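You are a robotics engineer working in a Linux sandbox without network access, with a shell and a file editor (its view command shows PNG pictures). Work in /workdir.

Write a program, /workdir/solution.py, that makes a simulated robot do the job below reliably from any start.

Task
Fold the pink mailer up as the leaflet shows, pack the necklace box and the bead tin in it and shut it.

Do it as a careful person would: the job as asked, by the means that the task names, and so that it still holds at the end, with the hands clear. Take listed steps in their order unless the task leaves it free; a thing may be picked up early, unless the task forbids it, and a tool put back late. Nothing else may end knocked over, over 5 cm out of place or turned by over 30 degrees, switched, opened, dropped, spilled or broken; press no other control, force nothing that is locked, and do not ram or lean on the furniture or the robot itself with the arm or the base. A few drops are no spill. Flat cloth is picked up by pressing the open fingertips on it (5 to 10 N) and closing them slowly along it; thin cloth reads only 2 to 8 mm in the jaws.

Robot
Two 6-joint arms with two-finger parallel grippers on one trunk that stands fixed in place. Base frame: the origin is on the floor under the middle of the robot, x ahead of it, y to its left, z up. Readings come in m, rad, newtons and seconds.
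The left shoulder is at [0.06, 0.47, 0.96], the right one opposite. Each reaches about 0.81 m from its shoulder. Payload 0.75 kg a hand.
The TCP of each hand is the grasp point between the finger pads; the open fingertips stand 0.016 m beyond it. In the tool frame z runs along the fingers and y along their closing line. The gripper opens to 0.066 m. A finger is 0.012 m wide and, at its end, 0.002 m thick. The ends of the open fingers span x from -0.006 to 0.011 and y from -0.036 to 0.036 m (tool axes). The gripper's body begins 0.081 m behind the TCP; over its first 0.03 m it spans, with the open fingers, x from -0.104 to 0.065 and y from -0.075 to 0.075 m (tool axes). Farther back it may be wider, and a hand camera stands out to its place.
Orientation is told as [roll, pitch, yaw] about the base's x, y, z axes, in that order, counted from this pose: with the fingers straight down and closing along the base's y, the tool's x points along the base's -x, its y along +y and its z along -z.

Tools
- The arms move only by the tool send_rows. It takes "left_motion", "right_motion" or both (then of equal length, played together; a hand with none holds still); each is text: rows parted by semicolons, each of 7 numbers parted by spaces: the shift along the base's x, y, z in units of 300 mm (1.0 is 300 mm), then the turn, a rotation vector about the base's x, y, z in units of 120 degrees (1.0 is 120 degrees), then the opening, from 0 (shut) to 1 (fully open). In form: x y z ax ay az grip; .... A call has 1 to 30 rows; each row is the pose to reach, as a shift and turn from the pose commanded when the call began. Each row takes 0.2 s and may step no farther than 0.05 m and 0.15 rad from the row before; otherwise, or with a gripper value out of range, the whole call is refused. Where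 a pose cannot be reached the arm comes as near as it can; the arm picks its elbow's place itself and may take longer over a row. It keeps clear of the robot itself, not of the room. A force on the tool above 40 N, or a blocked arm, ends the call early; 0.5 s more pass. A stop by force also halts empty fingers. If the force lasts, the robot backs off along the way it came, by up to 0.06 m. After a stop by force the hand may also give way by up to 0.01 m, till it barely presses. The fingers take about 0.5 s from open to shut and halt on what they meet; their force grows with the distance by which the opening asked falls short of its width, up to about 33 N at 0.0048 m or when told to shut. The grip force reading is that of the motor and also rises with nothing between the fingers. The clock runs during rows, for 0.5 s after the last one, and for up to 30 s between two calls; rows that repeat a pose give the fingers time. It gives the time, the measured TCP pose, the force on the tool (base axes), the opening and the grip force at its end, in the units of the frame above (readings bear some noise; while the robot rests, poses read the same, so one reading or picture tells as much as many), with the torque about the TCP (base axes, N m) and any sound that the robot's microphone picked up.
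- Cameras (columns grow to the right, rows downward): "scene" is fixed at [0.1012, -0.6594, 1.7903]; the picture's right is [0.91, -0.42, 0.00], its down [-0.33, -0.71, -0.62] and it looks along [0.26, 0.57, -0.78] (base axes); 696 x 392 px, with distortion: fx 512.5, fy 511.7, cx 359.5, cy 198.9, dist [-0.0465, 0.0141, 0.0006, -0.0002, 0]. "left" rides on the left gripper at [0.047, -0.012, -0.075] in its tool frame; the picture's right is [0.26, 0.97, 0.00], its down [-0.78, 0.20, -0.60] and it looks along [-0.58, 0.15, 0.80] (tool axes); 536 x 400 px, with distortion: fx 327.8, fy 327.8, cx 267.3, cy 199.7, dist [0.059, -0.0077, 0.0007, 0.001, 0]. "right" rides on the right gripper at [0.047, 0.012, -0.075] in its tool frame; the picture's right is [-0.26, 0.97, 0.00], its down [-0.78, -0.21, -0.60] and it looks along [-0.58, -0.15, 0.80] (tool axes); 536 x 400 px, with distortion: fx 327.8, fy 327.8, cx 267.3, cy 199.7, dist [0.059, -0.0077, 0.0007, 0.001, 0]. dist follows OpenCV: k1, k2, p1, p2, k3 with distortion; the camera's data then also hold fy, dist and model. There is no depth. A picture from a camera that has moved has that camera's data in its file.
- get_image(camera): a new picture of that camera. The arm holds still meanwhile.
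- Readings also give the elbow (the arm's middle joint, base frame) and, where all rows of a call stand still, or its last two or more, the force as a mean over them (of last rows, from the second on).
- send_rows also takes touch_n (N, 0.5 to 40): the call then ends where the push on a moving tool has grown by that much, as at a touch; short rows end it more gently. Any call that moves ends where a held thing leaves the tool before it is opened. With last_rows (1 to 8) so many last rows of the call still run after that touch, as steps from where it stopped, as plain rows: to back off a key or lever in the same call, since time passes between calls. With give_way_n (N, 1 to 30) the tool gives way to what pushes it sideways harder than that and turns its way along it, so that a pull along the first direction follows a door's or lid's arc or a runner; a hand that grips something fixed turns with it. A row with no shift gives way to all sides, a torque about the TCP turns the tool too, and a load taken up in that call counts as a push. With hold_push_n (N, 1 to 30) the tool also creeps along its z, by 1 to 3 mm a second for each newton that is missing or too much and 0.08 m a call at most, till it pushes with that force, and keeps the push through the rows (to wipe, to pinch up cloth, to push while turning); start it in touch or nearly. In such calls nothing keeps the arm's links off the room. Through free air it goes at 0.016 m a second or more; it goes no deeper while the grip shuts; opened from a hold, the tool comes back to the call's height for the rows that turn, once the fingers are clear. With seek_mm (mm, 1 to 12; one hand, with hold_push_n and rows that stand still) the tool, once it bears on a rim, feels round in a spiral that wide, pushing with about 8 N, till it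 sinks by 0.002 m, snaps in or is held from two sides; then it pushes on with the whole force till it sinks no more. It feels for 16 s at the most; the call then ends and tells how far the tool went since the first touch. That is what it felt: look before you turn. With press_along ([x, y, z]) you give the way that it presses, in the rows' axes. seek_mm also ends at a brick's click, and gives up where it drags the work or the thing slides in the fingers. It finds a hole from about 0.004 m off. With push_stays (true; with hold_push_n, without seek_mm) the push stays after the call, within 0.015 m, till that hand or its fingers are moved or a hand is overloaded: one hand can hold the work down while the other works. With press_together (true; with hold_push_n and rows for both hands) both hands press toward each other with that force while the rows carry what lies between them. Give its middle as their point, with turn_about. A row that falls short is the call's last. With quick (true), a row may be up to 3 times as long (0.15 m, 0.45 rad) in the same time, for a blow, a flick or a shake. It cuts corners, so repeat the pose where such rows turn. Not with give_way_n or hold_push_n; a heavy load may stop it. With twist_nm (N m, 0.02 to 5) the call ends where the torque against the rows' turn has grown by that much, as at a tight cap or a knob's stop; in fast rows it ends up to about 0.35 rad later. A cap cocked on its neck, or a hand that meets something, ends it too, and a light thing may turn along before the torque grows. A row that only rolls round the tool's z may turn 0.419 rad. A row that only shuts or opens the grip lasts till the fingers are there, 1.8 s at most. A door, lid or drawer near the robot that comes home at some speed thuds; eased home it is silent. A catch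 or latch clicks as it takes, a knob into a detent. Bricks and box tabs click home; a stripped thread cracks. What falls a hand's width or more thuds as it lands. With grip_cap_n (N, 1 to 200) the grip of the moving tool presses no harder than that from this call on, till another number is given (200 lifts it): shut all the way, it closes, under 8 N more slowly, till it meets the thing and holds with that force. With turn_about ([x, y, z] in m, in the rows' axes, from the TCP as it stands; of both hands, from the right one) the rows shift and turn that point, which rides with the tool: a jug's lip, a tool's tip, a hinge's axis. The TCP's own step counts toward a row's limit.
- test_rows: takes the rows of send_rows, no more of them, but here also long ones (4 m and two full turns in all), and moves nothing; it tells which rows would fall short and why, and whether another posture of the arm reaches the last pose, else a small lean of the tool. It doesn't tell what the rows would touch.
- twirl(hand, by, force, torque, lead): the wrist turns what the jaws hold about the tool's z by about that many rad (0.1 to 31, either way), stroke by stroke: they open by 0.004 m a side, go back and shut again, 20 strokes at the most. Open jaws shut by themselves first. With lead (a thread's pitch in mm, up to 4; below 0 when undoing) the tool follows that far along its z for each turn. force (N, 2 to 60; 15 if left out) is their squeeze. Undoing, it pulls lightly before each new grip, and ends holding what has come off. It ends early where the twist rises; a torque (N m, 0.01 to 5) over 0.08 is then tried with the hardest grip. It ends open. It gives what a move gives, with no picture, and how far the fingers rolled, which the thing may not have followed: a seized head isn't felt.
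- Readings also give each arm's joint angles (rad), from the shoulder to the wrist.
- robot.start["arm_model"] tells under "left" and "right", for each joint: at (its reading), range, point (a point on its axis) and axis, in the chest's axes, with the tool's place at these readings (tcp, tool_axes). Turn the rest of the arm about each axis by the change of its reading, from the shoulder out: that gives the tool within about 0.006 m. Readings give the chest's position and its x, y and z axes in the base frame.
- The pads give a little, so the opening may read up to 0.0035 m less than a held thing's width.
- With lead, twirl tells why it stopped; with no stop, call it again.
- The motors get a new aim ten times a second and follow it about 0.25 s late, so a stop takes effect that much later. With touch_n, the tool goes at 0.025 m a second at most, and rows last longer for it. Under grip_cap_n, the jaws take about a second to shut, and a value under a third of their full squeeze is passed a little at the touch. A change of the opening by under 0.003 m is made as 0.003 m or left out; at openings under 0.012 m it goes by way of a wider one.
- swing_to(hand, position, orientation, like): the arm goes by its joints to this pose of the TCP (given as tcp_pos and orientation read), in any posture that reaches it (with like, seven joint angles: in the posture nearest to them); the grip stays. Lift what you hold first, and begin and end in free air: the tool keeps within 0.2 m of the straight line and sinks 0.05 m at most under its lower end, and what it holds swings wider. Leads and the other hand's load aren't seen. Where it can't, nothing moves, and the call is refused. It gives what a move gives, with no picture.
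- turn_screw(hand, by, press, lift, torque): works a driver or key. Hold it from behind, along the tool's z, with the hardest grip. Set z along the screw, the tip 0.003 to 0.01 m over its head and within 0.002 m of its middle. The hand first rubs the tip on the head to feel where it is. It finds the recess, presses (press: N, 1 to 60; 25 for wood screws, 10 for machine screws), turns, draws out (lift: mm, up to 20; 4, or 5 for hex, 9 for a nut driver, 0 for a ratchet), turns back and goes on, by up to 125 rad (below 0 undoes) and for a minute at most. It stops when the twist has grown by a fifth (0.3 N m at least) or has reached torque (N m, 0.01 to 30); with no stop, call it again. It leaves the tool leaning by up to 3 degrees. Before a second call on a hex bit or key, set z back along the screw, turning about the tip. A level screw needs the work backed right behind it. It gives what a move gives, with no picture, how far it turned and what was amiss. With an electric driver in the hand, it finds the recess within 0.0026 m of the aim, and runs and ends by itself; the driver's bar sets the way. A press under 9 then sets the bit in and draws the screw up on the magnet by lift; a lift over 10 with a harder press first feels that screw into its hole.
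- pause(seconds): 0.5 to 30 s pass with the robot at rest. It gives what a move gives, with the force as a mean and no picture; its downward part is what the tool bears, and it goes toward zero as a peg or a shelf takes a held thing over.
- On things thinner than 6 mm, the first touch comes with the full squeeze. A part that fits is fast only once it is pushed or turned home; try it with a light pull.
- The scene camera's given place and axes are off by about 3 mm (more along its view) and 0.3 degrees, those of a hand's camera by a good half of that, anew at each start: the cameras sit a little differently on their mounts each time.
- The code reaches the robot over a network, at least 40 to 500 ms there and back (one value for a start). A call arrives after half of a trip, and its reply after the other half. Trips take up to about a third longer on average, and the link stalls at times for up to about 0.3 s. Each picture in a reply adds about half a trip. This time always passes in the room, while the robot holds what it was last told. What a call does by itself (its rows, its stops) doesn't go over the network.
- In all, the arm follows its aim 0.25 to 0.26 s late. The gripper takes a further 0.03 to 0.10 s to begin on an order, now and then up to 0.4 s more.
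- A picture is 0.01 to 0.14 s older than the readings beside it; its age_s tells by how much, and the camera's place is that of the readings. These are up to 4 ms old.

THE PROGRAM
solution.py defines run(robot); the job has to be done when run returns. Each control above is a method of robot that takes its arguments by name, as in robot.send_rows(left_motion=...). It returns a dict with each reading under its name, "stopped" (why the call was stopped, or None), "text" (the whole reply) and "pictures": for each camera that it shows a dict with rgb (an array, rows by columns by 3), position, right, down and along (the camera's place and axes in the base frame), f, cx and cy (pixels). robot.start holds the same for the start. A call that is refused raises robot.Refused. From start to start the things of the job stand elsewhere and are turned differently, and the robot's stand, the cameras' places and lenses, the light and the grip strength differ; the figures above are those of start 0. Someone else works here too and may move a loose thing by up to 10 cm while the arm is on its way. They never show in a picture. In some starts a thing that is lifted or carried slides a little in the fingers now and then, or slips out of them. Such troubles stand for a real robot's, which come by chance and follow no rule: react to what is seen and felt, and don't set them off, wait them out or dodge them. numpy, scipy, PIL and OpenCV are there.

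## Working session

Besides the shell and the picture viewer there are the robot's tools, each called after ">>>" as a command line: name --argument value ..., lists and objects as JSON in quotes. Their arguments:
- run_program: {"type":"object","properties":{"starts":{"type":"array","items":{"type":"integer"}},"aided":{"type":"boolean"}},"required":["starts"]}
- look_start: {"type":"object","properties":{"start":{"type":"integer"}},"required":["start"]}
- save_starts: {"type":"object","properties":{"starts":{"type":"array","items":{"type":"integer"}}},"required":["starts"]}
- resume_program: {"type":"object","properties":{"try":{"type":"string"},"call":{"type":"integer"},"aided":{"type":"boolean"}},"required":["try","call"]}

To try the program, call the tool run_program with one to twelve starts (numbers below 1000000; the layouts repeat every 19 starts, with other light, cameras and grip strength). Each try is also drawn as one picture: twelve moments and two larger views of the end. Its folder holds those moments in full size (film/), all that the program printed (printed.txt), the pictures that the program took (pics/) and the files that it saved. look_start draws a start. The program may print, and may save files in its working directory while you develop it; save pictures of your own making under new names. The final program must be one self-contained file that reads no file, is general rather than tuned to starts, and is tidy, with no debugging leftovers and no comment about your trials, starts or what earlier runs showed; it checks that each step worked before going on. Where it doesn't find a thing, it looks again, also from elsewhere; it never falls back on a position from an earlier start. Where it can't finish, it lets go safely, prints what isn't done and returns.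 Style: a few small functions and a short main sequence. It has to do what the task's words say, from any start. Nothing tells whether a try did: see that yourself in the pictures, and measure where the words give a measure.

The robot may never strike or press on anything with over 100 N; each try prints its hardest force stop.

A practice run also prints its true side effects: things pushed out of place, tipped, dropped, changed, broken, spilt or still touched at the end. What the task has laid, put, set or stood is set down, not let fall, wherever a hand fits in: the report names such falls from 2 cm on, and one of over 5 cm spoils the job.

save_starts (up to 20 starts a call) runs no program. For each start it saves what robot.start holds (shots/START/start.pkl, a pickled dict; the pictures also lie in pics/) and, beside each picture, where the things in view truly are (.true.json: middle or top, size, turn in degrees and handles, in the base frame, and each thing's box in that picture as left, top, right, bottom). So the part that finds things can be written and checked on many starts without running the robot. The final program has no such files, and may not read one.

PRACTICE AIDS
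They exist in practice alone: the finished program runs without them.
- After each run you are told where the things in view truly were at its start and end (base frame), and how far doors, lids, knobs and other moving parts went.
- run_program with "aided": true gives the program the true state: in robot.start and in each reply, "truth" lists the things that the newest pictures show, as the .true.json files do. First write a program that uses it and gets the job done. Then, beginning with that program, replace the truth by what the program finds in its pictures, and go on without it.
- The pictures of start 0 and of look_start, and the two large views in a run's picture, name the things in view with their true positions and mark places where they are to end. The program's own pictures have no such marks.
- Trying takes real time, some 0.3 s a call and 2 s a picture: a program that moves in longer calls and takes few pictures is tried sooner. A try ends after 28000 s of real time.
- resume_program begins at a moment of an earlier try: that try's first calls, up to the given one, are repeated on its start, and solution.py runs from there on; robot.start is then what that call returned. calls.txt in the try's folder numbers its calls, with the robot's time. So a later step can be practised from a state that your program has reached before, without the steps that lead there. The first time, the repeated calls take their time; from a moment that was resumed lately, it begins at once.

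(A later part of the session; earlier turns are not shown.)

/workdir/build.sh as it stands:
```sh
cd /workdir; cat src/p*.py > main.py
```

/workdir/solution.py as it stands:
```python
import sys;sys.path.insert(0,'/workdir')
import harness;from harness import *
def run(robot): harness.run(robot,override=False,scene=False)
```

```bash
cd /workdir; sed -n 1,345p src/p5_work.py
```

```text
# ------------------------------------------------------------------ choosing how to move

def poses_of(way):
    return np.array([point[0] if isinstance(point, tuple) else point for point in way])


def way_cost(arm, way, points, gap=0):
    T = poses_of(way)
    return strain(arm.side, T, points, gap).max() + 10 * (np.diff(joints_for(arm.side, T), axis=0) ** 2).sum()


def easiest(arm, make_way, options, points, gap=0, dislike=lambda *option: 0):
    """The option whose way suits the arm best and keeps clear of the points."""
    return min(options, key=lambda option: way_cost(arm, make_way(*option), points, gap) + dislike(*option))


def cheapest_chain(side, options, costs):
    """One pose out of each set, such that their costs and the joints' travel add up to least."""
    keep = [np.argsort(c)[:500] for c in costs]
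    Q = [joints_for(side, T[k]) for T, k in zip(options, keep)]
    total, before = costs[0][keep[0]], []
    for a, b, c, k in zip(Q, Q[1:], costs[1:], keep[1:]):
        D = total[:, None] + 40 * ((a[:, None] - b) ** 2).sum(-1)
        before.append(D.argmin(0))
        total = D.min(0) + c[k]
    pick = [total.argmin()]
    for b in before[::-1]:
        pick.insert(0, b[pick[0]])
    return [T[k[i]] for T, k, i in zip(options, keep, pick)]


def astride(side, tilt, forwards, flip):
    """Fingers that close across a side wall, pointing inwards by tilt and towards the lid by forwards."""
    return turn(ACROSS, -forwards) @ lean(-90 * side, tilt, 90 * flip)


def on_card(panel, at, towards, flip):
    """The tool pose that has a panel between the fingertips, which lie at `at` and point along `towards` on the blank."""
    z, y = unit([*towards, 0]), -flip * UP
    return panel @ placed(np.array([np.cross(y, z), y, z]).T, (*at, CARD / 2), TIP)


def slant(degrees, end, side):
    """The direction on the blank in from one side, slanting in from one end."""
    return -np.array([end * np.sin(np.radians(degrees)), side * np.cos(np.radians(degrees))])


def repeat(what, done, act, tries=4):
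    """Acts until it is seen to be done."""
    for attempt in range(tries):
        if done():
            return
        act(attempt)
    if not done():
        raise Unfinished(what)


# ------------------------------------------------------------------ holding and moving the mailer

def has_room(w, place, outline, margin=15):
    """Whether the mailer would lie on the table there, well clear of the board."""
    P, (near, far) = apply(on_table(*place), outline), w.table_span
    to_board = (np.abs(apply(inv(w.things[BOARD]), P)) - np.array(SIZE[BOARD]) / 2)[:, :2].max(1).min()
    return to_board > margin and place[0] > near and P[:, 0].max() < far + 15 - margin


def footprint(w, reach_out=0):
    P = mailer_points(w.fold)
    P = P[P[:, 2] < 45][::2]
    return np.vstack([P, P[P[:, 1] < P[:, 1].min() + 5] - reach_out * ACROSS])


def free_place(w, wish, reach_out=0):
    """The place nearest the wish where the mailer has room, and as much more as a finger needs on its right."""
    outline = footprint(w, reach_out)
    for offset in sorted(product(range(-30, 61, 10), range(0, 240, 10), range(-12, 13, 4)),
                         key=lambda d: np.abs(d) @ (1, 1, 15) + 2 * short(d[0], 0)):
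        if has_room(w, np.add(wish, offset), outline):
            return np.add(wish, offset).astype(float)
    raise Unfinished("there is no room for the mailer")


def lies_at(w, place):
    return (np.abs(w.place - place) < (13, 30, 4)).all() and has_room(w, w.place, footprint(w), 4)


def press_on(w, arm, T, grip, force):
    """Sets the fingertips on the flat card and presses it to the table, unless it has been moved."""
    arm.contact = TIP
    if w.arrive(arm, shifted(T, 60 * UP), 1):
        arm.reach((shifted(T, 10 * UP), grip), within=2, step=15)
        arm.go(shifted(T, -1 * UP), step=3)
        arm.bear(force)
        w.touched(arm, CARD + 5 * abs(T[2, 0]))


def hold_flat(w, spot):
    def way(azimuth, tilt):
        return [w.M @ placed(lean(azimuth, tilt), (*spot, z), TIP) for z in (0, 35)]

    option = easiest(w.right, way, product((75, 90, 105), (30, 36)), w.obstacles(w.right, above=15), JAWS)
    press_on(w, w.right, way(*option)[0], 0.9, 18)


def strokes(w, at, pulls):
    """Drawn along by one point, the mailer swings in behind it like a trailer. Gives where each straight pull leaves it."""
    P = mailer_points(w.fold)
    centre = P.mean(0) * (1, 1, 0)
    spread = 1.4 * np.linalg.norm(P[P[:, 2] < 10] - centre, axis=1).mean()
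    (cx, cy, _), (x, y, _) = apply(w.M, [centre, (*at, 0)])
    drawbar, pulls = complex(x - cx, y - cy), pulls @ (1, 1j)
    before = np.angle(drawbar * pulls.conj())
    after = 2 * np.arctan(np.tan(before / 2) * np.exp(-np.abs(pulls * drawbar) / (spread ** 2 + abs(drawbar) ** 2)))
    yaw = w.place[2] + np.degrees(after - before)
    origin = complex(x, y) + pulls - complex(*at) * np.exp(1j * np.radians(yaw))
    return np.c_[origin.real, origin.imag, yaw], np.abs(np.sin(after) / (np.sin(before) + 1e-9))


def best_stroke(w, place):
    """Where to set the left fingertips, and where to draw them, to bring the mailer nearest a place."""
    arm, outline, points, options = w.left, footprint(w), w.obstacles(w.left, above=15), []
    spots = list(product((-40, -15, 10, 35), (-70, -35, 0, 35, 70, 130, 205)))
    if w.fold["back"] < 10:
        spots += product((60, 85, 150, 200), (-60, 0, 60))
    pulls = lattice((-240, -240), (240, 240), 60)
    for at in spots:
        ends, unsteady = strokes(w, at, pulls)
        cost = np.abs(ends - place) @ (1, 0.5, 8) + 8 * unsteady
        for k in [k for k in np.argsort(cost)[:40] if has_room(w, ends[k], outline)][:1]:
            for azimuth, tilt in ((-90, 20), (-60, 20), (-75, 32)):
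                A = w.M @ placed(lean(azimuth, tilt), (*at, 0), TIP)
                B = on_table(*ends[k]) @ inv(w.M) @ A
                options.append((cost[k] + strain(LEFT, A, points) + strain(LEFT, B, STAND), A, B, ends[k]))
    if not options:
        raise Unfinished("there is no room to move the mailer")
    return min(options, key=lambda option: option[0])[1:]


def drag(w, wish):
    """Slides the blank to a place with the left hand's fingertips."""
    def slide(_):
        start, end, result = best_stroke(w, place)
        press_on(w, arm, start, 0, 11)
        if arm.push.any():
            arm.go((arm.aim, None, 4 * unit(end[:3, 3] - start[:3, 3]) - 11 * UP), end @ inv(start) @ arm.aim, step=8)
            arm.go((shifted(arm.aim, 8 * UP), None, (0, 0, 0)), shifted(arm.aim, 50 * UP))
            w.place = result
            w.look(arm, views=1)

    arm, place = w.left, free_place(w, wish)
    repeat("the blank is not moved to its work place", lambda: lies_at(w, place), slide, 8)


def holds_wall(arm):
    return arm.push.any() and 6 < arm.gap < 12


def pinch_wall(w, side, height, folds=({},), places=()):
    """Holds the mailer by a finished side wall, with room for the folds and places that are to come."""
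    def way(u, forwards, flip):
        T = w.M @ placed(astride(side, 0, forwards, flip), (u, 95 * side, height), TIP)
        return [shifted(T, (85 - height) * UP), T]

    def dislike(u, forwards, flip):
        held = inv(w.M) @ way(u, forwards, flip)[1]
        return forwards / 30 + sum(strain(side, on_table(*place) @ held, STAND) for place in places)

    def pinch(_):
        if arm.push.any():
            arm.let_go(0.45)
            w.look(arm)
        own = [part(kind, side) for kind in ("outer", "top", "inner", "front_ear", "back_ear")]
        points = np.vstack([w.obstacles(arm, own, fold, 25) for fold in folds])
        options = product((5, -5, -15, -25), (0, 8, 16, 24, 32, 40, 50, 58), (1, -1))
        above, low = way(*easiest(arm, way, options, points, 30, dislike))
        if w.arrive(arm, above, 1):
            arm.set_grip(0.45)
            arm.reach(low, step=12)
            arm.set_grip(0)
            arm.bear(8)

    arm = w.arm[side]
    arm.contact = TIP
    repeat("the side wall is not gripped", lambda: holds_wall(arm), pinch)


def carry(w, place):
    """Slides the mailer to a place with the left hand, which holds it by its wall."""
    arm = w.left
    for _ in range(3):
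        w.step_aside(w.right)
        pinch_wall(w, LEFT, 18, places=[place])
        held = inv(w.M) @ arm.aim
        arm.go((arm.aim, None, (0, 0, 0)))
        arm.reach(*[on_table(*p) @ held for p in np.linspace(w.place, place, 9)[1:]], step=12, swing=3)
        arm.bear(6)
        M = arm.pose() @ inv(held)
        w.place = np.r_[M[:2, 3], np.degrees(np.arctan2(M[1, 0], M[0, 0]))]
        w.look(w.right)
        if holds_wall(arm) and (np.abs(w.place - place) < (25, 25, 10)).all():
            return
        w.step_aside(w.right)
        arm.let_go(0.45)
        w.look(arm)
    raise Unfinished("the mailer is not moved to its work place")


# ------------------------------------------------------------------ front and back walls

def edge_height(w, name, edge):
    return apply(panel_frames(w.fold)[name], (*edge, 0))[2]


def pry(w, arm, name, edge, lifted):
    """Lifts a flat panel with one fingertip against its edge: a little by friction, then ever more from underneath."""
    def tip_at(p, tilt, flip):
        return w.M @ placed(astride(side, tilt, 0, flip), p, fingertip(flip))

    def lifting(share, tilt, flip):
        F = panel_frames({k: share * angle for k, angle in lifted.items()})[name]
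        return tip_at(apply(F, edge) + floor * UP, tilt, flip), None, -6 * (w.M @ F)[:3, :3] @ out

    out, edge, floor = np.array([*PANELS[name][1], 0]), np.array([*edge, 0]), 0
    side = out[1]
    flip, = easiest(arm, lambda flip: [lifting(0, 10, flip), lifting(1, 20, flip)], [(1,), (-1,)], w.obstacles(arm, lifted, above=5), JAWS)
    arm.contact = fingertip(flip)
    w.travel(arm, tip_at(edge + 8 * out + 35 * UP, 10, flip), 1)
    for peak, tilt in ((0.13, 10), (0.5, 10), (1, 20)):
        arm.reach((tip_at(edge + 8 * out + 8 * UP, tilt, flip), None, (0, 0, 0)), within=1.5, step=5)
        arm.go(tip_at(edge + 6 * out - 3 * UP, tilt, flip), step=3)
        floor = arm.tip()[2] - TABLE
        flat, _, push = lifting(0, tilt, flip)
        arm.go((shifted(flat, -3 * UP), None, push), step=2)
        arm.go(shifted(flat, 4 * UP), step=0.5)
        arc = [lifting(share, tilt, flip) for share in np.linspace(0.1, peak, 5)]
        arm.go(*arc, step=3)
        arm.wait(3)
        arm.go(*arc[::-1], shifted(flat, 4 * UP), step=3)
    arm.go((tip_at(edge + 12 * out + 8 * UP, 20, flip), None, (0, 0, 0)), step=8)
    w.fold.update({k: 0.6 * short(12, angle) for k, angle in lifted.items()})
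    w.look(arm, *lifted, views=1)


def grip_from_under(w, arm, name, edge, handle, flip):
    """Slides the lower fingertip under a lifted edge and closes the jaws at the handle pose."""
    def way(swivel):
        R = turn(UP, swivel) @ (inv(w.M) @ handle())[:3, :3]
        return [w.M @ placed(R, (edge[0], edge[1] + side * v, z), fingertip(flip)) for v, z in ((14, 30), (10, low), (-14, low))]

    side, low = np.sign(edge[1]), np.clip(0.35 * edge_height(w, name, edge), 4, 8)
    outside, near, under = way(*easiest(arm, way, product((0, -9, 9, -18, 18)), w.obstacles(arm, [name], above=5), JAWS,
                                        lambda swivel: abs(swivel) / 6))
    arm.contact = fingertip(flip)
    w.travel(arm, outside, 1)
    arm.reach(near)
    arm.go(under, step=5)
    arm.contact = TIP
    arm.go((handle(), 0.15), step=4)


def raise_end_wall(w, end):
    """Folds the front or back wall far over by its left ear, so that it springs back to upright."""
    def handle(wall_angle=0, ear_angle=45):
        return on_card(w.panel(ear, {wall: wall_angle, ear: ear_angle}), (102 * end, 126), slant(35, end, LEFT), -end)

    def fold_over(attempt):
        if w.fold[wall] < 15:
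            repeat(f"the {wall} wall's ear is not lifted", lambda: w.fold[ear] > 9,
                   lambda _: pry(w, arm, ear, (82 * end, 152), {ear: 42}), 4)
            grip_from_under(w, arm, ear, (98 * end, 152), handle, -end)
        else:
            w.approach(arm, handle(w.fold[wall], w.fold[ear]), 0.6)
        arm.set_grip(0)
        if arm.gap > 1:
            swing = [(25, 30), (50, 17), (75, 3), (100, -8), (120, -15), (138, -30)]
            for angles in [a for a in swing if a[0] > w.fold[wall]]:
                arm.go(handle(*angles), step=10)
                arm.learn_lag()
            arm.go((handle(146, -42), None, -6 * UP), (handle(152, -52), None, -10 * UP), (handle(156, -56), None, -14 * UP), step=2)
            arm.wait(14)
            arm.go((handle(138, -30), None, (0, 0, 0)), handle(115, -10), handle(96, 0), handle(94, 30), step=10)
            w.fold.update({wall: 88, ear: 0, ear_of(end, RIGHT): -12})
        arm.let_go(0.7, 60)
        w.look(arm, wall, ear, ear_of(end, RIGHT))

    arm, wall, ear = w.left, WALL[end], ear_of(end, LEFT)
    repeat(f"the {wall} wall is not raised", lambda: w.fold[wall] > 72, fold_over, 3)


def sweep_ear(w, end, side):
    """Draws an ear that has sprung outwards over the flat side wall: one finger holds that down, the other closes."""
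    arm, ear = w.arm[side], ear_of(end, side)
    R = max((lean(-90 * side, 40, roll) for roll in (6, -6)), key=lambda R: R[0, 1] * R[2, 1] * end)
    anchor = -np.sign(R[0, 1]) * end
    u = max(15, end * apply(panel_frames(w.fold)[ear], (106 * end, 152 * side, 0))[0] - 56) * end
    arm.contact = fingertip(anchor)
    way = [w.M @ placed(R, (u, v * side, z), arm.contact) for v, z in ((180, 35), (165, 20), (132, 12), (132, 1))]
    w.travel(arm, way[0], 1)
    arm.reach(way[1])
    arm.go(way[2], step=10)
    arm.go(way[3], step=3)
    arm.bear(5)
    arm.go(*[(arm.aim @ frame(p=anchor * JAWS / 2 * (1 - grip) * ACROSS), grip) for grip in np.linspace(0.91, 0.27, 8)])
    arm.go((shifted(arm.aim, 8 * UP), 0.5, (0, 0, 0)), shifted(arm.aim, 40 * side * w.M[:3, 1] + 60 * UP))
    w.fold[ear] = 10.0
    w.look(arm, ear, WALL[end], views=1)


def ear_way(w, arm, end, side, first, last):
    """Poses in which the shut fingertips push on the ear's outer face: low at first, lest the wall tips in and jams it."""
    ear, options, costs = ear_of(end, side), [], []
    face = panel_points(ear, 5, 0)
    round_lid = [apply(w.panel(name), PANEL_POINTS[name][::3] + depth * UP) for name in ("lid", part("wing", side)) for depth in (6, -40, -90)]
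    points = np.vstack([w.obstacles(arm, [ear], above=20), *round_lid])
    for angle in np.linspace(first, last, 17):
        E, R = w.panel(ear, {ear: angle}), w.M[:3, :3] @ LEANS
        normal, u, v = E[:3, 2], np.interp(angle, (20, 95), (80, 101)), np.interp(angle, (60, 100), (140, 136))
        T = placed(R[R[:, :, 2] @ normal > -0.1], apply(E, (u * end, v * side, 0)), TIP)
        room = slack(joints_for(arm.side, T))
        T = T[room > min(0.05, room.max() - 0.2)]
        for _ in range(6):
            T[:, :3, 3] -= np.outer(short(finger_room(T, apply(E, face[face[:, 0] * end > u - 9])), 1), normal)
        options.append(T)
        costs.append(strain(arm.side, T, points[np.linalg.norm(points - T[0, :3, 3], axis=1) < 260]) + 2 * (1 - T[:, :3, 2] @ normal))
    return cheapest_chain(arm.side, options, costs)


def fold_ear(w, end, side):
    """Pushes an ear far in, so that it springs back to stand along the side. A back ear takes two pushes, round the wing."""
    def push(_):
        repeat(f"the {ear} is not drawn in", lambda: w.fold[ear] > 0, lambda _: sweep_ear(w, end, side))
        arm.contact = TIP
        peak = 100 if end == BACK and w.fold[ear] < 30 else 157 if w.fold[ear] < 65 else 163
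        way = ear_way(w, arm, end, side, w.fold[ear] - 16, peak)
        w.approach(arm, way[0], 0)
        arm.go(*way[1:9], step=8)
        arm.learn_lag()
        arm.go(*way[9:], step=8)
        arm.wait(12)
        arm.go(*way[-2:5:-1], backed(way[6], 50), step=10)
        w.fold[ear] = 0.55 * peak
        w.look(arm, ear, WALL[end], *[part("wing", side)] * (end == BACK))
```

```bash
cd /workdir; sed -n 346,680p src/p5_work.py
```

```text
    arm, ear = w.arm[side], ear_of(end, side)
    repeat(f"the {ear} is not folded in", lambda: w.fold[ear] > 82, push, 5)


def square_wall(w, end):
    """Pulls the front or back wall upright by its folded left ear."""
    def on_ear(angle):
        forwards = 27 + end * np.interp(angle, (w.fold[wall], 96), (-6, 6))
        at = apply(panel_frames({wall: angle, ear: 90})[ear], (94.5 * end, 130, CARD / 2))
        return w.M @ placed(astride(LEFT, 0, forwards, 1), at, TIP)

    def pull(_):
        arm.contact = TIP
        w.approach(arm, on_ear(w.fold[wall]), 0.6)
        arm.set_grip(0)
        arm.go(on_ear(96), step=4)
        arm.go(on_ear(90))
        arm.let_go(0.6, 50)
        w.fold[wall] = 88.0
        w.look(arm, wall, ear)

    arm, wall, ear = w.left, WALL[end], ear_of(end, LEFT)
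    good_enough = iter((85, 84, 82, 81, 80))
    repeat(f"the {wall} wall is not upright", lambda: w.fold[wall] > next(good_enough), pull)


# ------------------------------------------------------------------ side walls

def raise_side(w, side):
    """Takes the flat strip of a side wall by its edge and swings it up, as far as the arm reaches."""
    def handle(outer_angle, bend, degrees, flip):
        return on_card(w.panel(inner, strip_fold(side, outer_angle, bend / 2)), (0, 211 * side), slant(degrees, FRONT, side), flip)

    def way(peak, first_bend, *grasp):
        return [handle(angle, np.interp(angle, (0, 55), (first_bend, 6)), *grasp) for angle in np.linspace(0, peak, 7)]

    arm, (outer, top, inner) = w.arm[side], strip_fold(side, 0, 0)
    repeat("a side wall is not lifted", lambda: edge_height(w, inner, (0, 229 * side)) > 12,
           lambda _: pry(w, arm, inner, (0, 229 * side), strip_fold(side, 26, 12)), 4)
    option = easiest(arm, way, product((85, 74, 64), (45, 55), (0, 12, 24, 36), (1, -1)), w.obstacles(arm, [outer, top, inner], above=5),
                     dislike=lambda peak, first_bend, degrees, flip: (first_bend + degrees / 2 - peak) / 4)
    grip_from_under(w, arm, inner, (0, 229 * side), lambda: way(*option)[0], option[-1])
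    arm.set_grip(0)
    if arm.gap > 1:
        poses = way(*option)
        arm.go(*poses[1:], step=10)
        arm.wait(7)
        arm.go(poses[-2], poses[-3], step=10)
        w.fold.update(strip_fold(side, 0.6 * option[0], 10))
    arm.let_go(0.7, 60)
    w.look(arm, outer, top, inner, views=1)


def roll_way(w, side, curled, forwards, flip):
    """One fingertip pushes the strip upright and rolls it in; the other comes down outside, and they close, rising.

    A strip that is curled already is pushed upright by the outer fingertip.
    """
    def behind(outer, top, v=210, kind="inner"):
        return apply(panel_frames(strip_fold(side, outer, top))[part(kind, side)], (0, v * side, 0))[1:] * (side, 1)

    # each key: v and z of the inner fingertip, tilt, share of the lean towards the lid, gap
    if curled:
        keys = [(*behind(outer, 0, 150, "outer") + (out, 0) + JAWS * turn(UP, -tilt)[:2, 0] * -1, tilt, share, JAWS)
                for outer, out, tilt, share in ((35, 45, 50, 0), (35, 20, 50, 0), (35, 0, 50, 0.1), (50, 0, 44, 0.3), (65, 0, 34, 0.6),
                                                (80, 0, 22, 1), (90, 0, 13, 1))]
    else:
        keys = [(245, 60, 38, 0, 0), (205, 48, 38, 0, 0)] + [(*behind(outer, top), *rest) for outer, top, *rest in (
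            (20, 25, 38, 0.15, 0), (45, 25, 32, 0.4, 15), (68, 27, 25, 0.65, 40), (88, 32, 16, 1, JAWS), (90, 42, 10, 1, JAWS))]
    keys += [(*behind(90, top), tilt, 1, gap) for top, tilt, gap in ((50, 8, 60), (58, 5, 55), (66, 2, 48), (72, 0, 42))]
    keys += [(101 - gap, z, 0, 1, gap) for gap, z in ((41, 20), (38, 6), (30, 7), (22, 9), (11, 12))]
    return [(w.M @ placed(astride(side, tilt, share * forwards, flip), (0, v * side, z), fingertip(-flip, gap)), gap / JAWS)
            for v, z, tilt, share, gap in keys]


def seat_tabs(w, side, forwards, flip):
    """Slides down the shut wall with a light pinch, which draws the inner wall's tabs into their slots."""
    arm = w.arm[side]
    high, low = [w.M @ placed(astride(side, 0, forwards, flip), (0, 95 * side, z), TIP) for z in (23, 13)]
    for force in (11, 14, 17):
        if not arm.clicks:
            arm.set_grip(0.23)
            arm.go(high, step=5)
            arm.set_grip(0, grip_cap_n=force)
            arm.go((low, None, -1.5 * force * UP), step=1.5)
            arm.go((low, None, (0, 0, 0)))


def roll_in(w, side, curled):
    """Rolls the raised strip in over the ears and locks it."""
    arm, strip = w.arm[side], strip_fold(side, 90, 90)
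    arm.contact = TIP
    points = w.obstacles(arm, [*strip, ear_of(BACK, side), ear_of(FRONT, side)], above=70)
    option = easiest(arm, lambda *option: roll_way(w, side, curled, *option), product((24, 28, 34, 40), (1, -1)), points, 30)
    way = roll_way(w, side, curled, *option)
    w.travel(arm, *way[0])
    for first, last, step in ((1, 5, 8), (5, 7, 8), (7, 13, 4)):
        arm.go(*way[first:last], step=step)
        arm.learn_lag()
    arm.go(*way[13:], (way[-1][0], 0), step=2)
    arm.wait(8)
    seat_tabs(w, side, *option)
    arm.let_go(0.45, 95)
    w.fold.update(strip)
    w.look(arm, *strip)


def press_top(w, side, force):
    """Lays the flank of the shut fingers on the wall's top and presses it level."""
    def way(u, forwards, flip):
        return [w.M @ placed(astride(side, 30, forwards, flip), (u, 83 * side, z), TIP) for z in (90, 68, 54)]

    arm = w.arm[side]
    arm.contact = TIP
    points = w.obstacles(arm, list(strip_fold(side, 0, 0)), above=70)
    above, near, low = way(*easiest(arm, way, product((0, -15), (0, 15, 30), (1, -1)), points))
    w.travel(arm, above, 0)
    arm.reach(near)
    arm.go(low, step=3)
    arm.bear(force)
    arm.wait(4)
    arm.let_go(by=40)


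def fold_side_wall(w, side, once_raised=lambda: None):
    def lock(_):
        roll_in(w, side, w.fold[top] + w.fold[inner] > 60)
        if w.fold[outer] > 80:
            press_top(w, side, 20)

    arm, (outer, top, inner), name = w.arm[side], strip_fold(side, 0, 0), HAND_NAME[side]
    arm.clicks = 0
    repeat(f"the {name} wall is not raised", lambda: w.fold[outer] > 26, lambda _: raise_side(w, side))
    once_raised()
    repeat(f"the {name} wall's tabs have not clicked", lambda: arm.clicks, lock)
    w.lock([outer, top, inner, *WALL.values(), ear_of(BACK, side), ear_of(FRONT, side)])


# ------------------------------------------------------------------ packing

SPOT = {BOX: (3, -29), TIN: (10, 33)}


def set_out(w):
    """Leaves the mailer where both hands reach into it, and the hands free."""
    place = free_place(w, (322, 85, 22))
    if w.left.push.any() or (np.abs(w.place - place) > (20, 30, 9)).any():
        carry(w, place)
        w.step_aside(w.right)
        w.left.let_go(0.45, 110)
        w.step_aside(w.left)
        w.look(w.right, views=1)


def is_packed(w, name):
    """Whether the thing lies in the mailer, clear of where the flap and the wings will come down."""
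    T = inv(w.M) @ w.things[name]
    u, v, _ = thing_points(name, T if name == BOX else frame(p=T[:3, 3])).T
    return -53 < u.min() and u.max() < 66 and np.abs(v).max() < 77


def set_down(arm, T):
    """Lowers the held thing from above a pose, and tells whether it got there. If it meets the rim, it is lifted again."""
    arm.go(shifted(T, 50 * UP), step=5)
    if arm.tip()[2] > apply(T, TIP)[2] + 58:
        arm.go(shifted(T, 80 * UP))
        return False
    arm.reach(shifted(T, 15 * UP), step=10)
    arm.go(shifted(T, -2 * UP), step=4)
    return True


def pack_once(w, name):
    def way(grasp_turn, spot_turn, tilt, roll):
        grasp = placed(lean(0, tilt, roll), (2, 0, 6), TIP)
        A, B = w.things[name] @ frame(turn(UP, grasp_turn)) @ grasp, w.M @ frame(turn(UP, spot_turn), (*SPOT[name], CARD)) @ grasp
        round_wing = B if w.ground(w.where(name)) == CARD else shifted(B, -(200 + SPOT[name][1]) * w.M[:3, 1])
        across = [blend(A, round_wing, t) for t in np.linspace(0, 1, 4)] + [blend(round_wing, B, t) for t in (0.35, 0.7, 1)]
        return [A, *[shifted(T, 80 * UP) for T in across], B]

    def plan():
        turns = ((0, 180), (0,)) if name == BOX else (range(0, 360, 30), (-30, 0, 20, 40))
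        return way(*easiest(arm, way, product(*turns, (14, 20, 26, 32), (0, 180)), w.obstacles(arm, [name, BOARD], above=15), 58,
                            lambda grasp_turn, spot_turn, tilt, roll: tilt / 20))

    arm = w.right
    arm.contact = TIP
    w.travel(arm, shifted(plan()[0] @ frame(p=30 * ALONG), 60 * UP), 1)
    if not w.notice(View(arm), name, w.where(name), 25)[0]:
        return
    grasp, *across, spot = plan()
    w.travel(arm, shifted(grasp, 25 * UP))
    arm.reach(grasp)
    arm.set_grip(0, grip_cap_n=12)
    if arm.gap > 40:
        arm.reach(*across)
    if arm.gap > 40 and set_down(arm, spot):
        w.things[name] = spot @ inv(grasp) @ w.things[name]
    elif arm.gap > 40:
        arm.reach(*across[::-1])
        set_down(arm, grasp)
    arm.set_grip(min(1, (arm.gap + 8) / JAWS), grip_cap_n=200)
    arm.go(shifted(arm.aim, 80 * UP), step=10)


def pack(w, name):
    def attempt(_):
        set_out(w)
        pack_once(w, name)
        w.look(w.right, views=1)
        w.find(name, w.where(name), (w.where(BOARD) + w.place[:2]) / 2, w.where(BOARD))

    w.find(name, w.where(BOARD))
    repeat(f"the {name} is not packed", lambda: is_packed(w, name), attempt, 5)


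# ------------------------------------------------------------------ flap, wings and lid

def swing_by_grip(w, arm, name, make_pose, options, peak, skip):
    """Grips a panel of the upright lid and swings it about its crease."""
    def way(*option):
        return [make_pose(angle, *option) for angle in np.linspace(w.fold[name], peak, 11)]

    arm.contact = TIP
    poses = way(*easiest(arm, lambda *option: way(*option)[::2], options, w.obstacles(arm, skip, above=20)))
    w.approach(arm, poses[0], 0.6, 60)
    arm.set_grip(0)
    if arm.gap > 1:
        arm.go(*poses[1:])
        arm.wait(10)
        arm.go(*poses[-2:5:-1])
        w.fold[name] += 0.6 * (peak - w.fold[name])
    arm.let_go(0.5, 65)


def fold_flap(w):
    def on_flap(angle, degrees, flip):
        return on_card(w.panel("flap", {"flap": angle, "lid": w.fold["lid"] - 4}), (278, 68), slant(degrees, BACK, LEFT), flip)

    def bend(_):
        swing_by_grip(w, w.left, "flap", on_flap, product((0, 15, 30), (1, -1)), 145, ["flap", "lid", "left_wing"])
        w.fold["left_wing"] = -12.0
        w.look(w.left, "flap", "lid", "left_wing")

    repeat("the flap is not folded", lambda: w.fold["flap"] > 70, bend, 3)


def crimp_way(w, side, peak, tilt, roll):
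    """One finger sweeps the wing round while the other passes behind the lid; at the end they squeeze the fold."""
    way = []
    for angle in np.linspace(w.fold[part("wing", side)] - 18, peak, 13):
        c, s = np.cos(np.radians(angle)), np.sin(np.radians(angle))
        ahead = 30 * s + np.interp(angle, (0, 90, 150), (-6, 0, 3))
        behind = min(ahead, np.interp(angle, (120, peak), (-8, 0)))
        at = apply(w.panel("lid"), (157, side * (86.7 + 30 * c + 2 * s), (ahead + behind) / 2))
        way.append((placed(w.M[:3, :3] @ lean(-90 * side, tilt, roll), at, TIP), (ahead - behind) / JAWS))
    return way


def fold_wing(w, side):
    """Twists a wing clear over the side wall, with the lid held back, then crimps it far over."""
    def on_wing(angle, u, degrees, flip):
        lid = np.interp(angle - w.fold[wing], (0, 15), (w.fold["lid"], -6))
        return on_card(w.panel(wing, {wing: angle, "lid": lid}), (u, 121 * side), slant(degrees, BACK, side), flip)

    def twist(_):
        swing_by_grip(w, arm, wing, on_wing, product((175, 195), (10, 25, 40, 55), (1, -1)), 70, [wing])
        w.look(arm, wing, "lid", views=1)

    def crimp(attempt):
        repeat(f"the {wing} is not turned in", lambda: w.fold[wing] > 28, twist, 3)
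        option = easiest(arm, lambda *option: crimp_way(w, side, 155, *option)[::4], product((45, 55, 65, 75), (0, 180)),
                         w.obstacles(arm, [wing, "lid"], above=20), 30, lambda tilt, roll: -tilt / 3)
        way = crimp_way(w, side, 155 + 4 * attempt, *option)
        w.approach(arm, *way[0])
        for k in range(1, len(way), 4):
            arm.go(*way[k:k + 4], step=6)
            arm.learn_lag()
        arm.wait(10)
        arm.go(*way[-2:4:-1], backed(way[5][0], 60), step=10)
        w.fold[wing] = 90.0
        w.look(arm, wing, "lid", "flap")

    arm, wing = w.arm[side], part("wing", side)
    repeat(f"the {wing} is not folded", lambda: w.fold[wing] > 83, crimp, 3)


def wedge_way(w, flip):
    """The jaws sit astride the fold between lid and flap, close it to a wedge and take it down into the box."""
    way, lid, flap = [], w.fold["lid"], w.fold["flap"]
    keys = [(lid, angle, 28) for angle in np.linspace(flap, 120, 5)]
    for lid, flap, depth in keys + [(angle, 120, np.interp(angle, (60, 78), (28, 23))) for angle in np.linspace(lid, 78, 9)[1:]]:
        fold = {"back": 90, "lid": lid, "flap": flap}
        a, ridge = apply(w.panel("lid", fold), [(244 - depth, 0, 0), (244, 0, 0)])
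        b = apply(w.panel("flap", fold), (244 + depth, 0, 0))
        y, z = flip * unit(b - a), unit((a + b) / 2 - ridge)
        way.append((placed(np.array([np.cross(y, z), y, z]).T, (a + b) / 2, TIP), min(1, np.linalg.norm(b - a) / JAWS)))
    return way


def on_lid(w, flip, angle, tilt, gap):
    """One fingertip on the lid near its front, the other ahead of the box."""
    R = max((lean(0, tilt, roll) for roll in (90, -90)), key=lambda R: -flip * R[0, 1])
    at = apply(w.panel("lid", {"back": 90, "lid": angle}), (216, 0, 0))
    return placed(w.M[:3, :3] @ R, at, fingertip(-flip, gap)), gap / JAWS


def shut_lid(w):
    def shut(_):
        flip, = easiest(arm, lambda flip: wedge_way(w, flip), [(1,), (-1,)], w.obstacles(arm, ["flap", "lid", "left_wing", "right_wing"], above=20))
        if w.fold["lid"] < 66:
            way = wedge_way(w, flip)
            if not w.arrive(arm, backed(way[0][0], 50), 1):
                return
            arm.reach(way[0][0])
            arm.go(*way, step=8)
            arm.go(*[on_lid(w, flip, *key) for key in ((78, 32, 36), (79, 22, 46), (80, 15, 58))], step=4, swing=3)
        else:
            w.approach(arm, *on_lid(w, flip, w.fold["lid"] - 5, 15, 60))
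        arm.go(*[on_lid(w, flip, angle, 15, 60) for angle in (85, 90, 94)], step=4)
        arm.go((arm.aim, None, -8 * UP))
        arm.wait(12)
        arm.let_go()
        w.fold.update(lid=90.0, flap=90.0)
        w.look(arm, "lid", "flap")

    arm = w.left
    arm.contact = TIP
    repeat("the lid is not shut", lambda: w.fold["lid"] > 86, shut)
```

```bash
cd /workdir; cat harness.py; cat an.sh sm.sh
```

```text
"""Development harness: runs main.py with logging against the truth, saved states and optional truth override."""
import sys,os,pickle,time,traceback,shutil,glob,copy
import numpy as np
import main as m
from main import *
np.set_printoptions(precision=1,suppress=True,linewidth=220)
NAME={'back wall':'back','front wall':'front','lid':'lid','tuck flap':'flap'}
for a in('left','right'): NAME.update({f'{a} {x}':f'{a}_{y}' for x,y in(('back ear','back_ear'),('front ear','front_ear'),('outer wall','outer'),('wall top','top'),('inner wall','inner'),('lid wing','wing'))})
def sh(n): return n.replace('left_','L').replace('right_','R').replace('front_ear','fe').replace('back_ear','be').replace('outer','o').replace('inner','i').replace('top','t').replace('wing','w')
OUT=None
def log(*a):
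    print(*a,file=OUT,flush=True)
class Rec:
    def __init__(s,robot):
        s.r=robot;s.start=robot.start;s.n=0;s.t=0;s.fold={};s.when={};s.place=None;s.things={};s.tilt=0;s.f=open('calls.pkl','wb');s.take(robot.start)
    def take(s,r):
        s.t=r.get('time',s.t)
        if not r.get('pictures'): return
        for t in r.get('truth',[]):
            n=t['name']
            if n=='pink mailer': s.place=np.array([t['centre'][0]*1e3,t['centre'][1]*1e3,(t['yaw']+270)%360-180]);s.tilt=t['tilt'];s.when['M']=s.n
            elif n[12:] in NAME: s.fold[NAME[n[12:]]]=t['now'];s.when[NAME[n[12:]]]=s.n
            elif n in(BOX,TIN,'blue bead board'):
                k=BOARD if 'board' in n else n;s.things[k]=on_table(t['centre'][0]*1e3,t['centre'][1]*1e3,t['yaw']+90,t['foot_top_z'][0]*1e3-TABLE);s.when[k]=s.n
    def __getattr__(s,name):
        if name=='Refused': return s.r.Refused
        def call(**kw):
            s.n+=1;r=getattr(s.r,name)(**kw);s.take(r)
            pickle.dump((s.n,name,kw,{k:v for k,v in r.items() if k not in('pictures','text')}),s.f);s.f.flush()
            ex=[l[:150] for l in r.get('text','').split('\n') if l and not l.startswith(('time','left_','right_','chest','left joints','right joints','stops so','truth'))]
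            if ex and name!='get_image': log('   !!',s.n,ex)
            return r
        return call
def pack_view(v): return dict(side=v.arm.side,mount=v.arm.mount,lens=v.lens,q=v.q,sight=v.sight>.5)
class Obj: pass
def unpack_view(d):
    v=m.View.__new__(m.View);v.arm=Obj();v.arm.side=d['side'];v.arm.mount=d['mount'];v.lens=d['lens'];v.q=d['q'];v.sight=d['sight'].astype('f4');v.prepare();return v
def records(pattern,kind=None):
    for d in sorted(glob.glob(f'/workdir/runs/{pattern}/views.pkl') or glob.glob(f'/workdir/runs/{pattern}*/views.pkl')):
        f=open(d,'rb')
        while 1:
            try: r=pickle.load(f)
            except EOFError: break
            r['run']=d.split('/')[-2]
            if kind in(None,r['kind']): yield r
def save(w,name):
    r=w.robot;d={k:v for k,v in w.__dict__.items() if k not in('robot','left','right','arm')}
    pickle.dump(dict(w=d,rec={k:getattr(r,k) for k in('n','fold','when','place','things')},**{a.name:{k:v for k,v in a.__dict__.items() if k not in('robot','other')} for a in(w.left,w.right)}),open(f'st_{name}.pkl','wb'))
def load(robot,run,name):
    d=pickle.load(open(sorted(glob.glob(f'/workdir/runs/{run}*/st_{name}.pkl'),key=len)[0],'rb'));w=m.Bench.__new__(m.Bench);w.locked=set();w.__dict__.update(d['w']);w.robot=robot;robot.__dict__.update(d['rec'])
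    for n in('left','right'):
        a=m.Arm.__new__(m.Arm);a.adrift=True;a.__dict__.update(d[n]);a.robot=robot;setattr(w,n,a)
    w.left.other,w.right.other=w.right,w.left;w.arm={LEFT:w.left,RIGHT:w.right}
    for s in(1,-1):
        if w.arm[s].clicks and 'locked' not in d['w']: w.lock([*strip_fold(s,0,0),'front','back',ear_of(1,s),ear_of(-1,s)])
    return w
FIX=[]
def hook(override,scene):
    vf=open('views.pkl','wb');measure,notice=m.Bench.measure,m.Bench.notice
    def my_measure(w,views,names=(),*a,**k):
        r=w.robot;rec=dict(kind='mailer',n=r.n,state=w.state,names=names,a=a,k=k,trim=w.trim,trim_cov=w.trim_cov,views=[pack_view(v) for v in views],extra={q:copy.copy(getattr(w,q,None)) for q in('locked','things')})
        n0=getattr(views[0],'n',r.n);t=time.process_time();out=measure(w,views,names,*a,**k);t=time.process_time()-t
        if r.place is not None:
            if scene and any(r.when.get(c,-1)<n0 for c in['M',*names]): r.get_image(camera='scene')
            fresh=[c for c in CREASES if r.when.get(c,-1)>=n0];rec.update(place=r.place.copy(),fold=dict(r.fold),fresh=fresh,tilt=r.tilt,got=w.state)
            e=w.place-r.place;bad=[c for c in fresh if abs(w.fold[c]-r.fold[c])>(6 if c in names and c[-3:]!='top' and c[-5:]!='inner' else 15)];far=np.abs(e).max()>10
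            show=[c for c in CREASES if c in names and len(names)<9 or c in bad]
            log(f'   see #{r.n} {views[0].arm.name[0]}{len(views)} M{r.place[0]:.0f},{r.place[1]:.0f},{r.place[2]:.0f}'+(f' tilt{r.tilt}' if r.tilt else '')+(f' plan{(rec["state"][:3]-r.place).round()}' if np.abs(rec['state'][:3]-r.place).max()>4 else '')+f' e{e}'+'*'*int(far),' '.join(f'{sh(c)}:{r.fold.get(c,np.nan):.0f}{"" if c in fresh else "?"}({w.fold[c]:.0f}){"*"*(c in bad)}' for c in show),'' if out else 'AGAIN')
            if out and (far or bad): FIX.append(r.n)
            if override and out:
                if far: w.place=r.place.copy()
                w.fold.update({c:r.fold[c] for c in bad})
        else: log(f'   see #{r.n} {w.place}',' '.join(f'{sh(c)}:{w.fold[c]:.0f}' for c in names),getattr(w,'note',''))
        pickle.dump(rec,vf);vf.flush();save(w,r.n);return out
    def my_notice(w,view,name,centre,radius):
        r=w.robot;rec=dict(kind='thing',n=r.n,view=pack_view(view),name=name,centre=centre,radius=radius,trim=w.trim,true=r.things.get(name),M=w.M);pickle.dump(rec,vf);vf.flush()
        ok,hint=notice(w,view,name,centre,radius);T=r.things.get(name)
        log(f'   spot #{r.n} {name} {ok}',T[:3,3] if T is not None else '',*([w.things[name][:3,3]-T[:3,3],round((np.degrees(turn_between(T,w.things[name])[2])+90)%180-90)] if ok and T is not None else []))
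        return ok,hint
    m.Bench.measure,m.Bench.notice=my_measure,my_notice
    cal=m.Bench.calibrate
    def my_cal(w,views):
        r=w.robot;rec=dict(kind='calib',n=r.n,state=w.state,trim=w.trim,trim_cov=w.trim_cov,views=[pack_view(v) for v in views],place=r.place);pickle.dump(rec,vf);vf.flush()
        out=cal(w,views);log(f'   calib #{r.n} {out} M{r.place} e{w.place-r.place if r.place is not None else w.place}');return out
    m.Bench.calibrate=my_cal
    touched=m.Bench.touched
    def my_touched(w,arm,h): log(f'   touch {arm.name} miss {TABLE+h-arm.tip()[2]:.1f}');touched(w,arm,h)
    m.Bench.touched=my_touched
    init=m.View.__init__
    def my_init(v,arm,*a,**k): init(v,arm,*a,**k);v.n=arm.robot.n
    m.View.__init__=my_init
def trace(names):
    for n in names:
        if not hasattr(m,n): continue
        def wrap(f,n):
            def g(w,*a,**k):
                log(f'{n} #{w.robot.n} t{w.robot.t:.0f}',*[getattr(x,'name',x) for x in a if isinstance(x,(str,int,tuple,m.Arm,np.ndarray))]);return f(w,*a,**k)
            return g
        setattr(m,n,wrap(getattr(m,n),n))
OPS='drag hold_flat pinch_wall carry pry raise_end_wall sweep_ear fold_ear square_wall raise_side roll_in press_top pack_once fold_flap swing_by_grip fold_wing shut_lid'.split()
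def peek(w,tag,names='',arm=None,cam='scene'):
    r=w.robot;r.get_image(camera=cam);a=arm
    log(f'   peek {tag} #{r.n} M{r.place} tilt{r.tilt}',*([apply(inv(on_table(*r.place)),a.tip()),'e',(w.M[:3,:3].T@(a.tip()-apply(a.aim,a.contact))).round(),'gap',round(a.gap,1)] if a else []),' '.join(f'{sh(c)}:{r.fold.get(c,np.nan):.1f}{"" if r.when.get(c)==r.n else "?"}' for c in CREASES if sh(c) in names.split() or not names and abs(r.fold.get(c,0))>2))
m.peek=peek;m.log=log
def run(robot,first=0,last=99,resume=None,override=True,script=None,scene=True):
    global OUT
    OUT=open('dev.txt','w');shutil.copy('/workdir/main.py','main_used.py');t0=time.time();r=Rec(robot);hook(override,scene);trace(OPS)
    w=load(r,*resume) if resume else m.Bench(r);name='script'
    try:
        if script: script(w)
        for k,(name,step) in list(enumerate(m.STEPS))[first:last+1]:
            save(w,f's{k}');log(f'== stage {k} {name} #{r.n} t{r.t:.0f} real{time.time()-t0:.0f}');step(w)
        save(w,'end');res='OK'
        if first<99 and last>=len(m.STEPS)-1: m.clear_hands(w)
    except (m.Unfinished,robot.Refused) as e: res=f'FAIL {name}: {str(e)[:200]}'
    except Exception: res='BUG '+traceback.format_exc()[-700:]
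    log('== end',res,f'#{r.n} t{r.t:.0f} real{time.time()-t0:.0f}');print(res,f'#{r.n} t{r.t:.0f} real{time.time()-t0:.0f} fixes{FIX}')
    if r.place is not None: peek(w,'end')
# an.sh run [width]: anomalies of a batch
for d in /workdir/runs/$1*; do echo "## ${d##*_}"; sh /workdir/sm.sh ${d##*/} 0 ${2:-150} | grep -E '\*|AGAIN|!!|FAIL|BUG|False' | grep -v "heard: click\|left the tool"; done
# sm.sh run [from-call]: compact trace
grep -v "touch \|^== stage 0" /workdir/runs/$1/dev.txt | awk -v n=${2:-0} '{ if (match($0,/#[0-9]+/)) c=substr($0,RSTART+1,RLENGTH-1)+0; if (c>=n) print }' | sed 's/stopped in row \([0-9]*\) (\([a-z]*\) hand): the force on the tool passed its limit at/\2 stop r\1/; s/(the readings are from.*//; s/  */ /g; s/\[ /[/g; s/ t[0-9]* / /' | cut -c1-${3:-170}
```

```bash
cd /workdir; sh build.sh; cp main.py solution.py
```

```text
(no output)
```

>>> run_program --starts '[23,31]'

```text
start 23: the program ran to its end; ended at 2114 s after 928 calls; force stops 0; side effects: none; picture: runs/077_start23/film.png
truly, at the start (base frame, m): pink mailer middle [0.329, 0.156, 0.741], turned -69.0 degrees; necklace box middle [0.384, -0.235, 0.758], turned -36.0 degrees; pink mailer inside top [0.332, 0.157, 0.743], turned -69.0 degrees; bead tin middle [0.317, -0.315, 0.757], turned 140.0 degrees; pink mailer back wall middle [0.416, 0.188, 0.741], turned to -0.0 degrees (shut 90.0, open 0.0); pink mailer right back ear middle [0.457, 0.073, 0.741], turned to 0.0 degrees (shut 90.0, open 0.0); pink mailer right outer wall middle [0.374, 0.034, 0.741], turned to 0.0 degrees (shut 90.0, open 0.0); pink mailer lid middle [0.501, 0.22, 0.741], turned to -0.0 degrees (shut 90.0, open 0.0); pink mailer right wall top middle [0.387, 0.001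, 0.741], turned to 0.0 degrees (shut 90.0, open 0.0); pink mailer front wall middle [0.242, 0.123, 0.741], turned to 0.0 degrees (shut 90.0, open 0.0); pink mailer right lid wing middle [0.541, 0.117, 0.741], turned to 0.0 degrees (shut 90.0, open 0.0); pink mailer left back ear middle [0.371, 0.302, 0.741], turned to 0.0 degrees (shut 90.0, open 0.0); pink mailer right front ear middle [0.286, 0.009, 0.741], turned to -0.0 degrees (shut 90.0, open 0.0); pink mailer left outer wall middle [0.283, 0.277, 0.741], turned to 0.0 degrees (shut 90.0, open 0.0); pink mailer right inner wall middle [0.399, -0.031, 0.741], turned to 0.0 degrees (shut 90.0, open 0.0); pink mailer left lid wing middle [0.463, 0.324, 0.741], turned to 0.0 degrees (shut 90.0, open 0.0)
truly, at the end (base frame, m): blue bead board middle [0.358, -0.266, 0.744], turned -40.0 degrees; pink mailer right wall top middle [0.358, -0.001, 0.804], turned to 91.6 degrees (shut 90.0, open 0.0); pink mailer right outer wall middle [0.359, -0.004, 0.773], turned to 89.6 degrees (shut 90.0, open 0.0); pink mailer right inner wall middle [0.356, 0.003, 0.773], turned to 87.7 degrees (shut 90.0, open 0.0); pink mailer left wall top middle [0.289, 0.176, 0.804], turned to 90.9 degrees (shut 90.0, open 0.0); pink mailer right lid wing middle [0.355, 0.008, 0.779], turned to 93.1 degrees (shut 90.0, open 0.0); pink mailer left outer wall middle [0.287, 0.179, 0.773], turned to 89.6 degrees (shut 90.0, open 0.0); pink mailer left inner wall middle [0.29, 0.173, 0.773], turned to 88.4 degrees (shut 90.0, open 0.0); pink mailer left lid wing middle [0.292, 0.167, 0.779], turned to 94.4 degrees (shut 90.0, open 0.0); pink mailer front wall middle [0.266, 0.065, 0.773], turned to 89.2 degrees (shut 90.0, open 0.0); pink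 mailer tuck flap middle [0.268, 0.066, 0.772], turned to 88.6 degrees (shut 90.0, open 0.0); pink mailer lid middle [0.323, 0.088, 0.802], turned to 91.0 degrees (shut 90.0, open 0.0); pink mailer back wall middle [0.38, 0.11, 0.773], turned to 91.2 degrees (shut 90.0, open 0.0); teal t-shirt middle [0.63, -0.337, 0.772], its own corners (two of the hem, then the upper outer ends) [[0.634, -0.416, 0.741], [0.626, -0.344, 0.741], [0.728, -0.288, 0.741], [0.553, -0.392, 0.741]], the middle of its top edge [0.652, -0.253, 0.745], 20% lying open
truly, parts that move: pink mailer back wall turns from 90 (shut) to 0 (open) degrees: -0 at the start, -0 to 145.5 on the way, 91.2 at the end; pink mailer right back ear turns from 90 (shut) to 0 (open) degrees: 0 at the start, -22.2 to 157.7 on the way, 89.6 at the end; pink mailer right outer wall turns from 90 (shut) to 0 (open) degrees: 0 at the start, -6.4 to 90.4 on the way, 89.6 at the end; pink mailer lid turns from 90 (shut) to 0 (open) degrees: -0 at the start, -5.3 to 91.1 on the way, 91 at the end; pink mailer right wall top turns from 90 (shut) to 0 (open) degrees: 0 at the start, -0.3 to 98.2 on the way, 91.6 at the end; pink mailer front wall turns from 90 (shut) to 0 (open) degrees: 0 at the start, -0.1 to 152.9 on the way, 89.2 at the end; pink mailer right lid wing turns from 90 (shut) to 0 (open) degrees: 0 at the start, -0.4 to 156 on the way, 93.1 at the end; pink mailer left back ear turns from 90 (shut) to 0 (open) degrees: 0 at the start, -52.4 to 151.7 on the way, 89.6 at the end
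The mailer is folded, packed and shut.

start 31: the program ran to its end; ended at 1794 s after 793 calls; force stops 0; side effects: none; picture: runs/077_start31/film.png
truly, at the start (base frame, m): pink mailer middle [0.364, 0.176, 0.741], turned -63.0 degrees; necklace box middle [0.347, -0.132, 0.758], turned -18.0 degrees; pink mailer inside top [0.368, 0.178, 0.743], turned -63.0 degrees; bead tin middle [0.307, -0.228, 0.757], turned 158.0 degrees; pink mailer back wall middle [0.447, 0.219, 0.741], turned to -0.0 degrees (shut 90.0, open 0.0); pink mailer left back ear middle [0.39, 0.327, 0.741], turned to 0.0 degrees (shut 90.0, open 0.0); pink mailer lid middle [0.529, 0.26, 0.741], turned to -0.0 degrees (shut 90.0, open 0.0); pink mailer left lid wing middle [0.479, 0.359, 0.741], turned to 0.0 degrees (shut 90.0, open 0.0); pink mailer left outer wall middle [0.305, 0.292, 0.741], turned to 0.0 degrees (shut 90.0, open 0.0); pink mailer left wall top middle [0.289, 0.323, 0.741], turned to 0.0 degrees (shut 90.0, open 0.0); pink mailer right back ear middle [0.502, 0.109, 0.741], turned to 0.0 degrees (shut 90.0, open 0.0); pink mailer right lid wing middle [0.58, 0.162, 0.741], turned to 0.0 degrees (shut 90.0, open 0.0); pink mailer tuck flap middle [0.607, 0.3, 0.741], turned to -0.0 degrees (shut 90.0, open 0.0); pink mailer left inner wall middle [0.274, 0.354, 0.741], turned to 0.0 degrees (shut 90.0, open 0.0); pink mailer front wall middle [0.282, 0.134, 0.741], turned to 0.0 degrees (shut 90.0, open 0.0); pink mailer right outer wall middle [0.423, 0.06, 0.741], turned to 0.0 degrees (shut 90.0, open 0.0)
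truly, at the end (base frame, m): pink mailer middle [0.321, 0.088, 0.741], turned -67.0 degrees; necklace box middle [0.329, 0.06, 0.753], turned 112.0 degrees; pink mailer inside top [0.324, 0.09, 0.743], turned -67.0 degrees; bead tin middle [0.307, -0.228, 0.757], turned 158.0 degrees; blue bead board middle [0.331, -0.169, 0.744], turned -22.0 degrees; pink mailer left lid wing middle [0.337, 0.214, 0.865], turned to 0.0 degrees (shut 90.0, open 0.0); pink mailer right wall top middle [0.357, 0.0, 0.805], turned to 89.3 degrees (shut 90.0, open 0.0); pink mailer right lid wing middle [0.422, 0.01, 0.865], turned to -0.9 degrees (shut 90.0, open 0.0); pink mailer right front ear middle [0.326, -0.013, 0.772], turned to 89.5 degrees (shut 90.0, open 0.0); pink mailer left wall top middle [0.284, 0.176, 0.804], turned to 91.8 degrees (shut 90.0, open 0.0); pink mailer right outer wall middle [0.359, -0.003, 0.773], turned to 89.6 degrees (shut 90.0, open 0.0); pink mailer right inner wall middle [0.356, 0.004, 0.774], turned to 90.0 degrees (shut 90.0, open 0.0); pink mailer left outer wall middle [0.283, 0.179, 0.773], turned to 89.6 degrees (shut 90.0, open 0.0); pink mailer left inner wall middle [0.286, 0.172, 0.773], turned to 87.6 degrees (shut 90.0, open 0.0); pink mailer tuck flap middle [0.381, 0.113, 0.952], turned to 0.0 degrees (shut 90.0, open 0.0); pink mailer lid middle [0.379, 0.112, 0.864], turned to -0.5 degrees (shut 90.0, open 0.0)
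truly, parts that move: pink mailer back wall turns from 90 (shut) to 0 (open) degrees: -0 at the start, -0.1 to 146.5 on the way, 89.3 at the end; pink mailer left back ear turns from 90 (shut) to 0 (open) degrees: 0 at the start, -51.7 to 154.2 on the way, 89.5 at the end; pink mailer lid turns from 90 (shut) to 0 (open) degrees: -0 at the start, -0.6 to 0.1 on the way, -0.5 at the end; pink mailer left lid wing turns from 90 (shut) to 0 (open) degrees: 0 at the start, 0 to 0.1 on the way, 0 at the end; pink mailer left outer wall turns from 90 (shut) to 0 (open) degrees: 0 at the start, -0.7 to 90.5 on the way, 89.6 at the end; pink mailer left wall top turns from 90 (shut) to 0 (open) degrees: 0 at the start, 0 to 98.8 on the way, 91.8 at the end; pink mailer right back ear turns from 90 (shut) to 0 (open) degrees: 0 at the start, -25 to 151.6 on the way, 89.5 at the end; pink mailer right lid wing turns from 90 (shut) to 0 (open) degrees: 0 at the start, -0.9 to 0.6 on the way, -0.9 at the end
Stopped: the necklace box is not packed. Not done: packing, the flap and the wings, shutting the lid.
```

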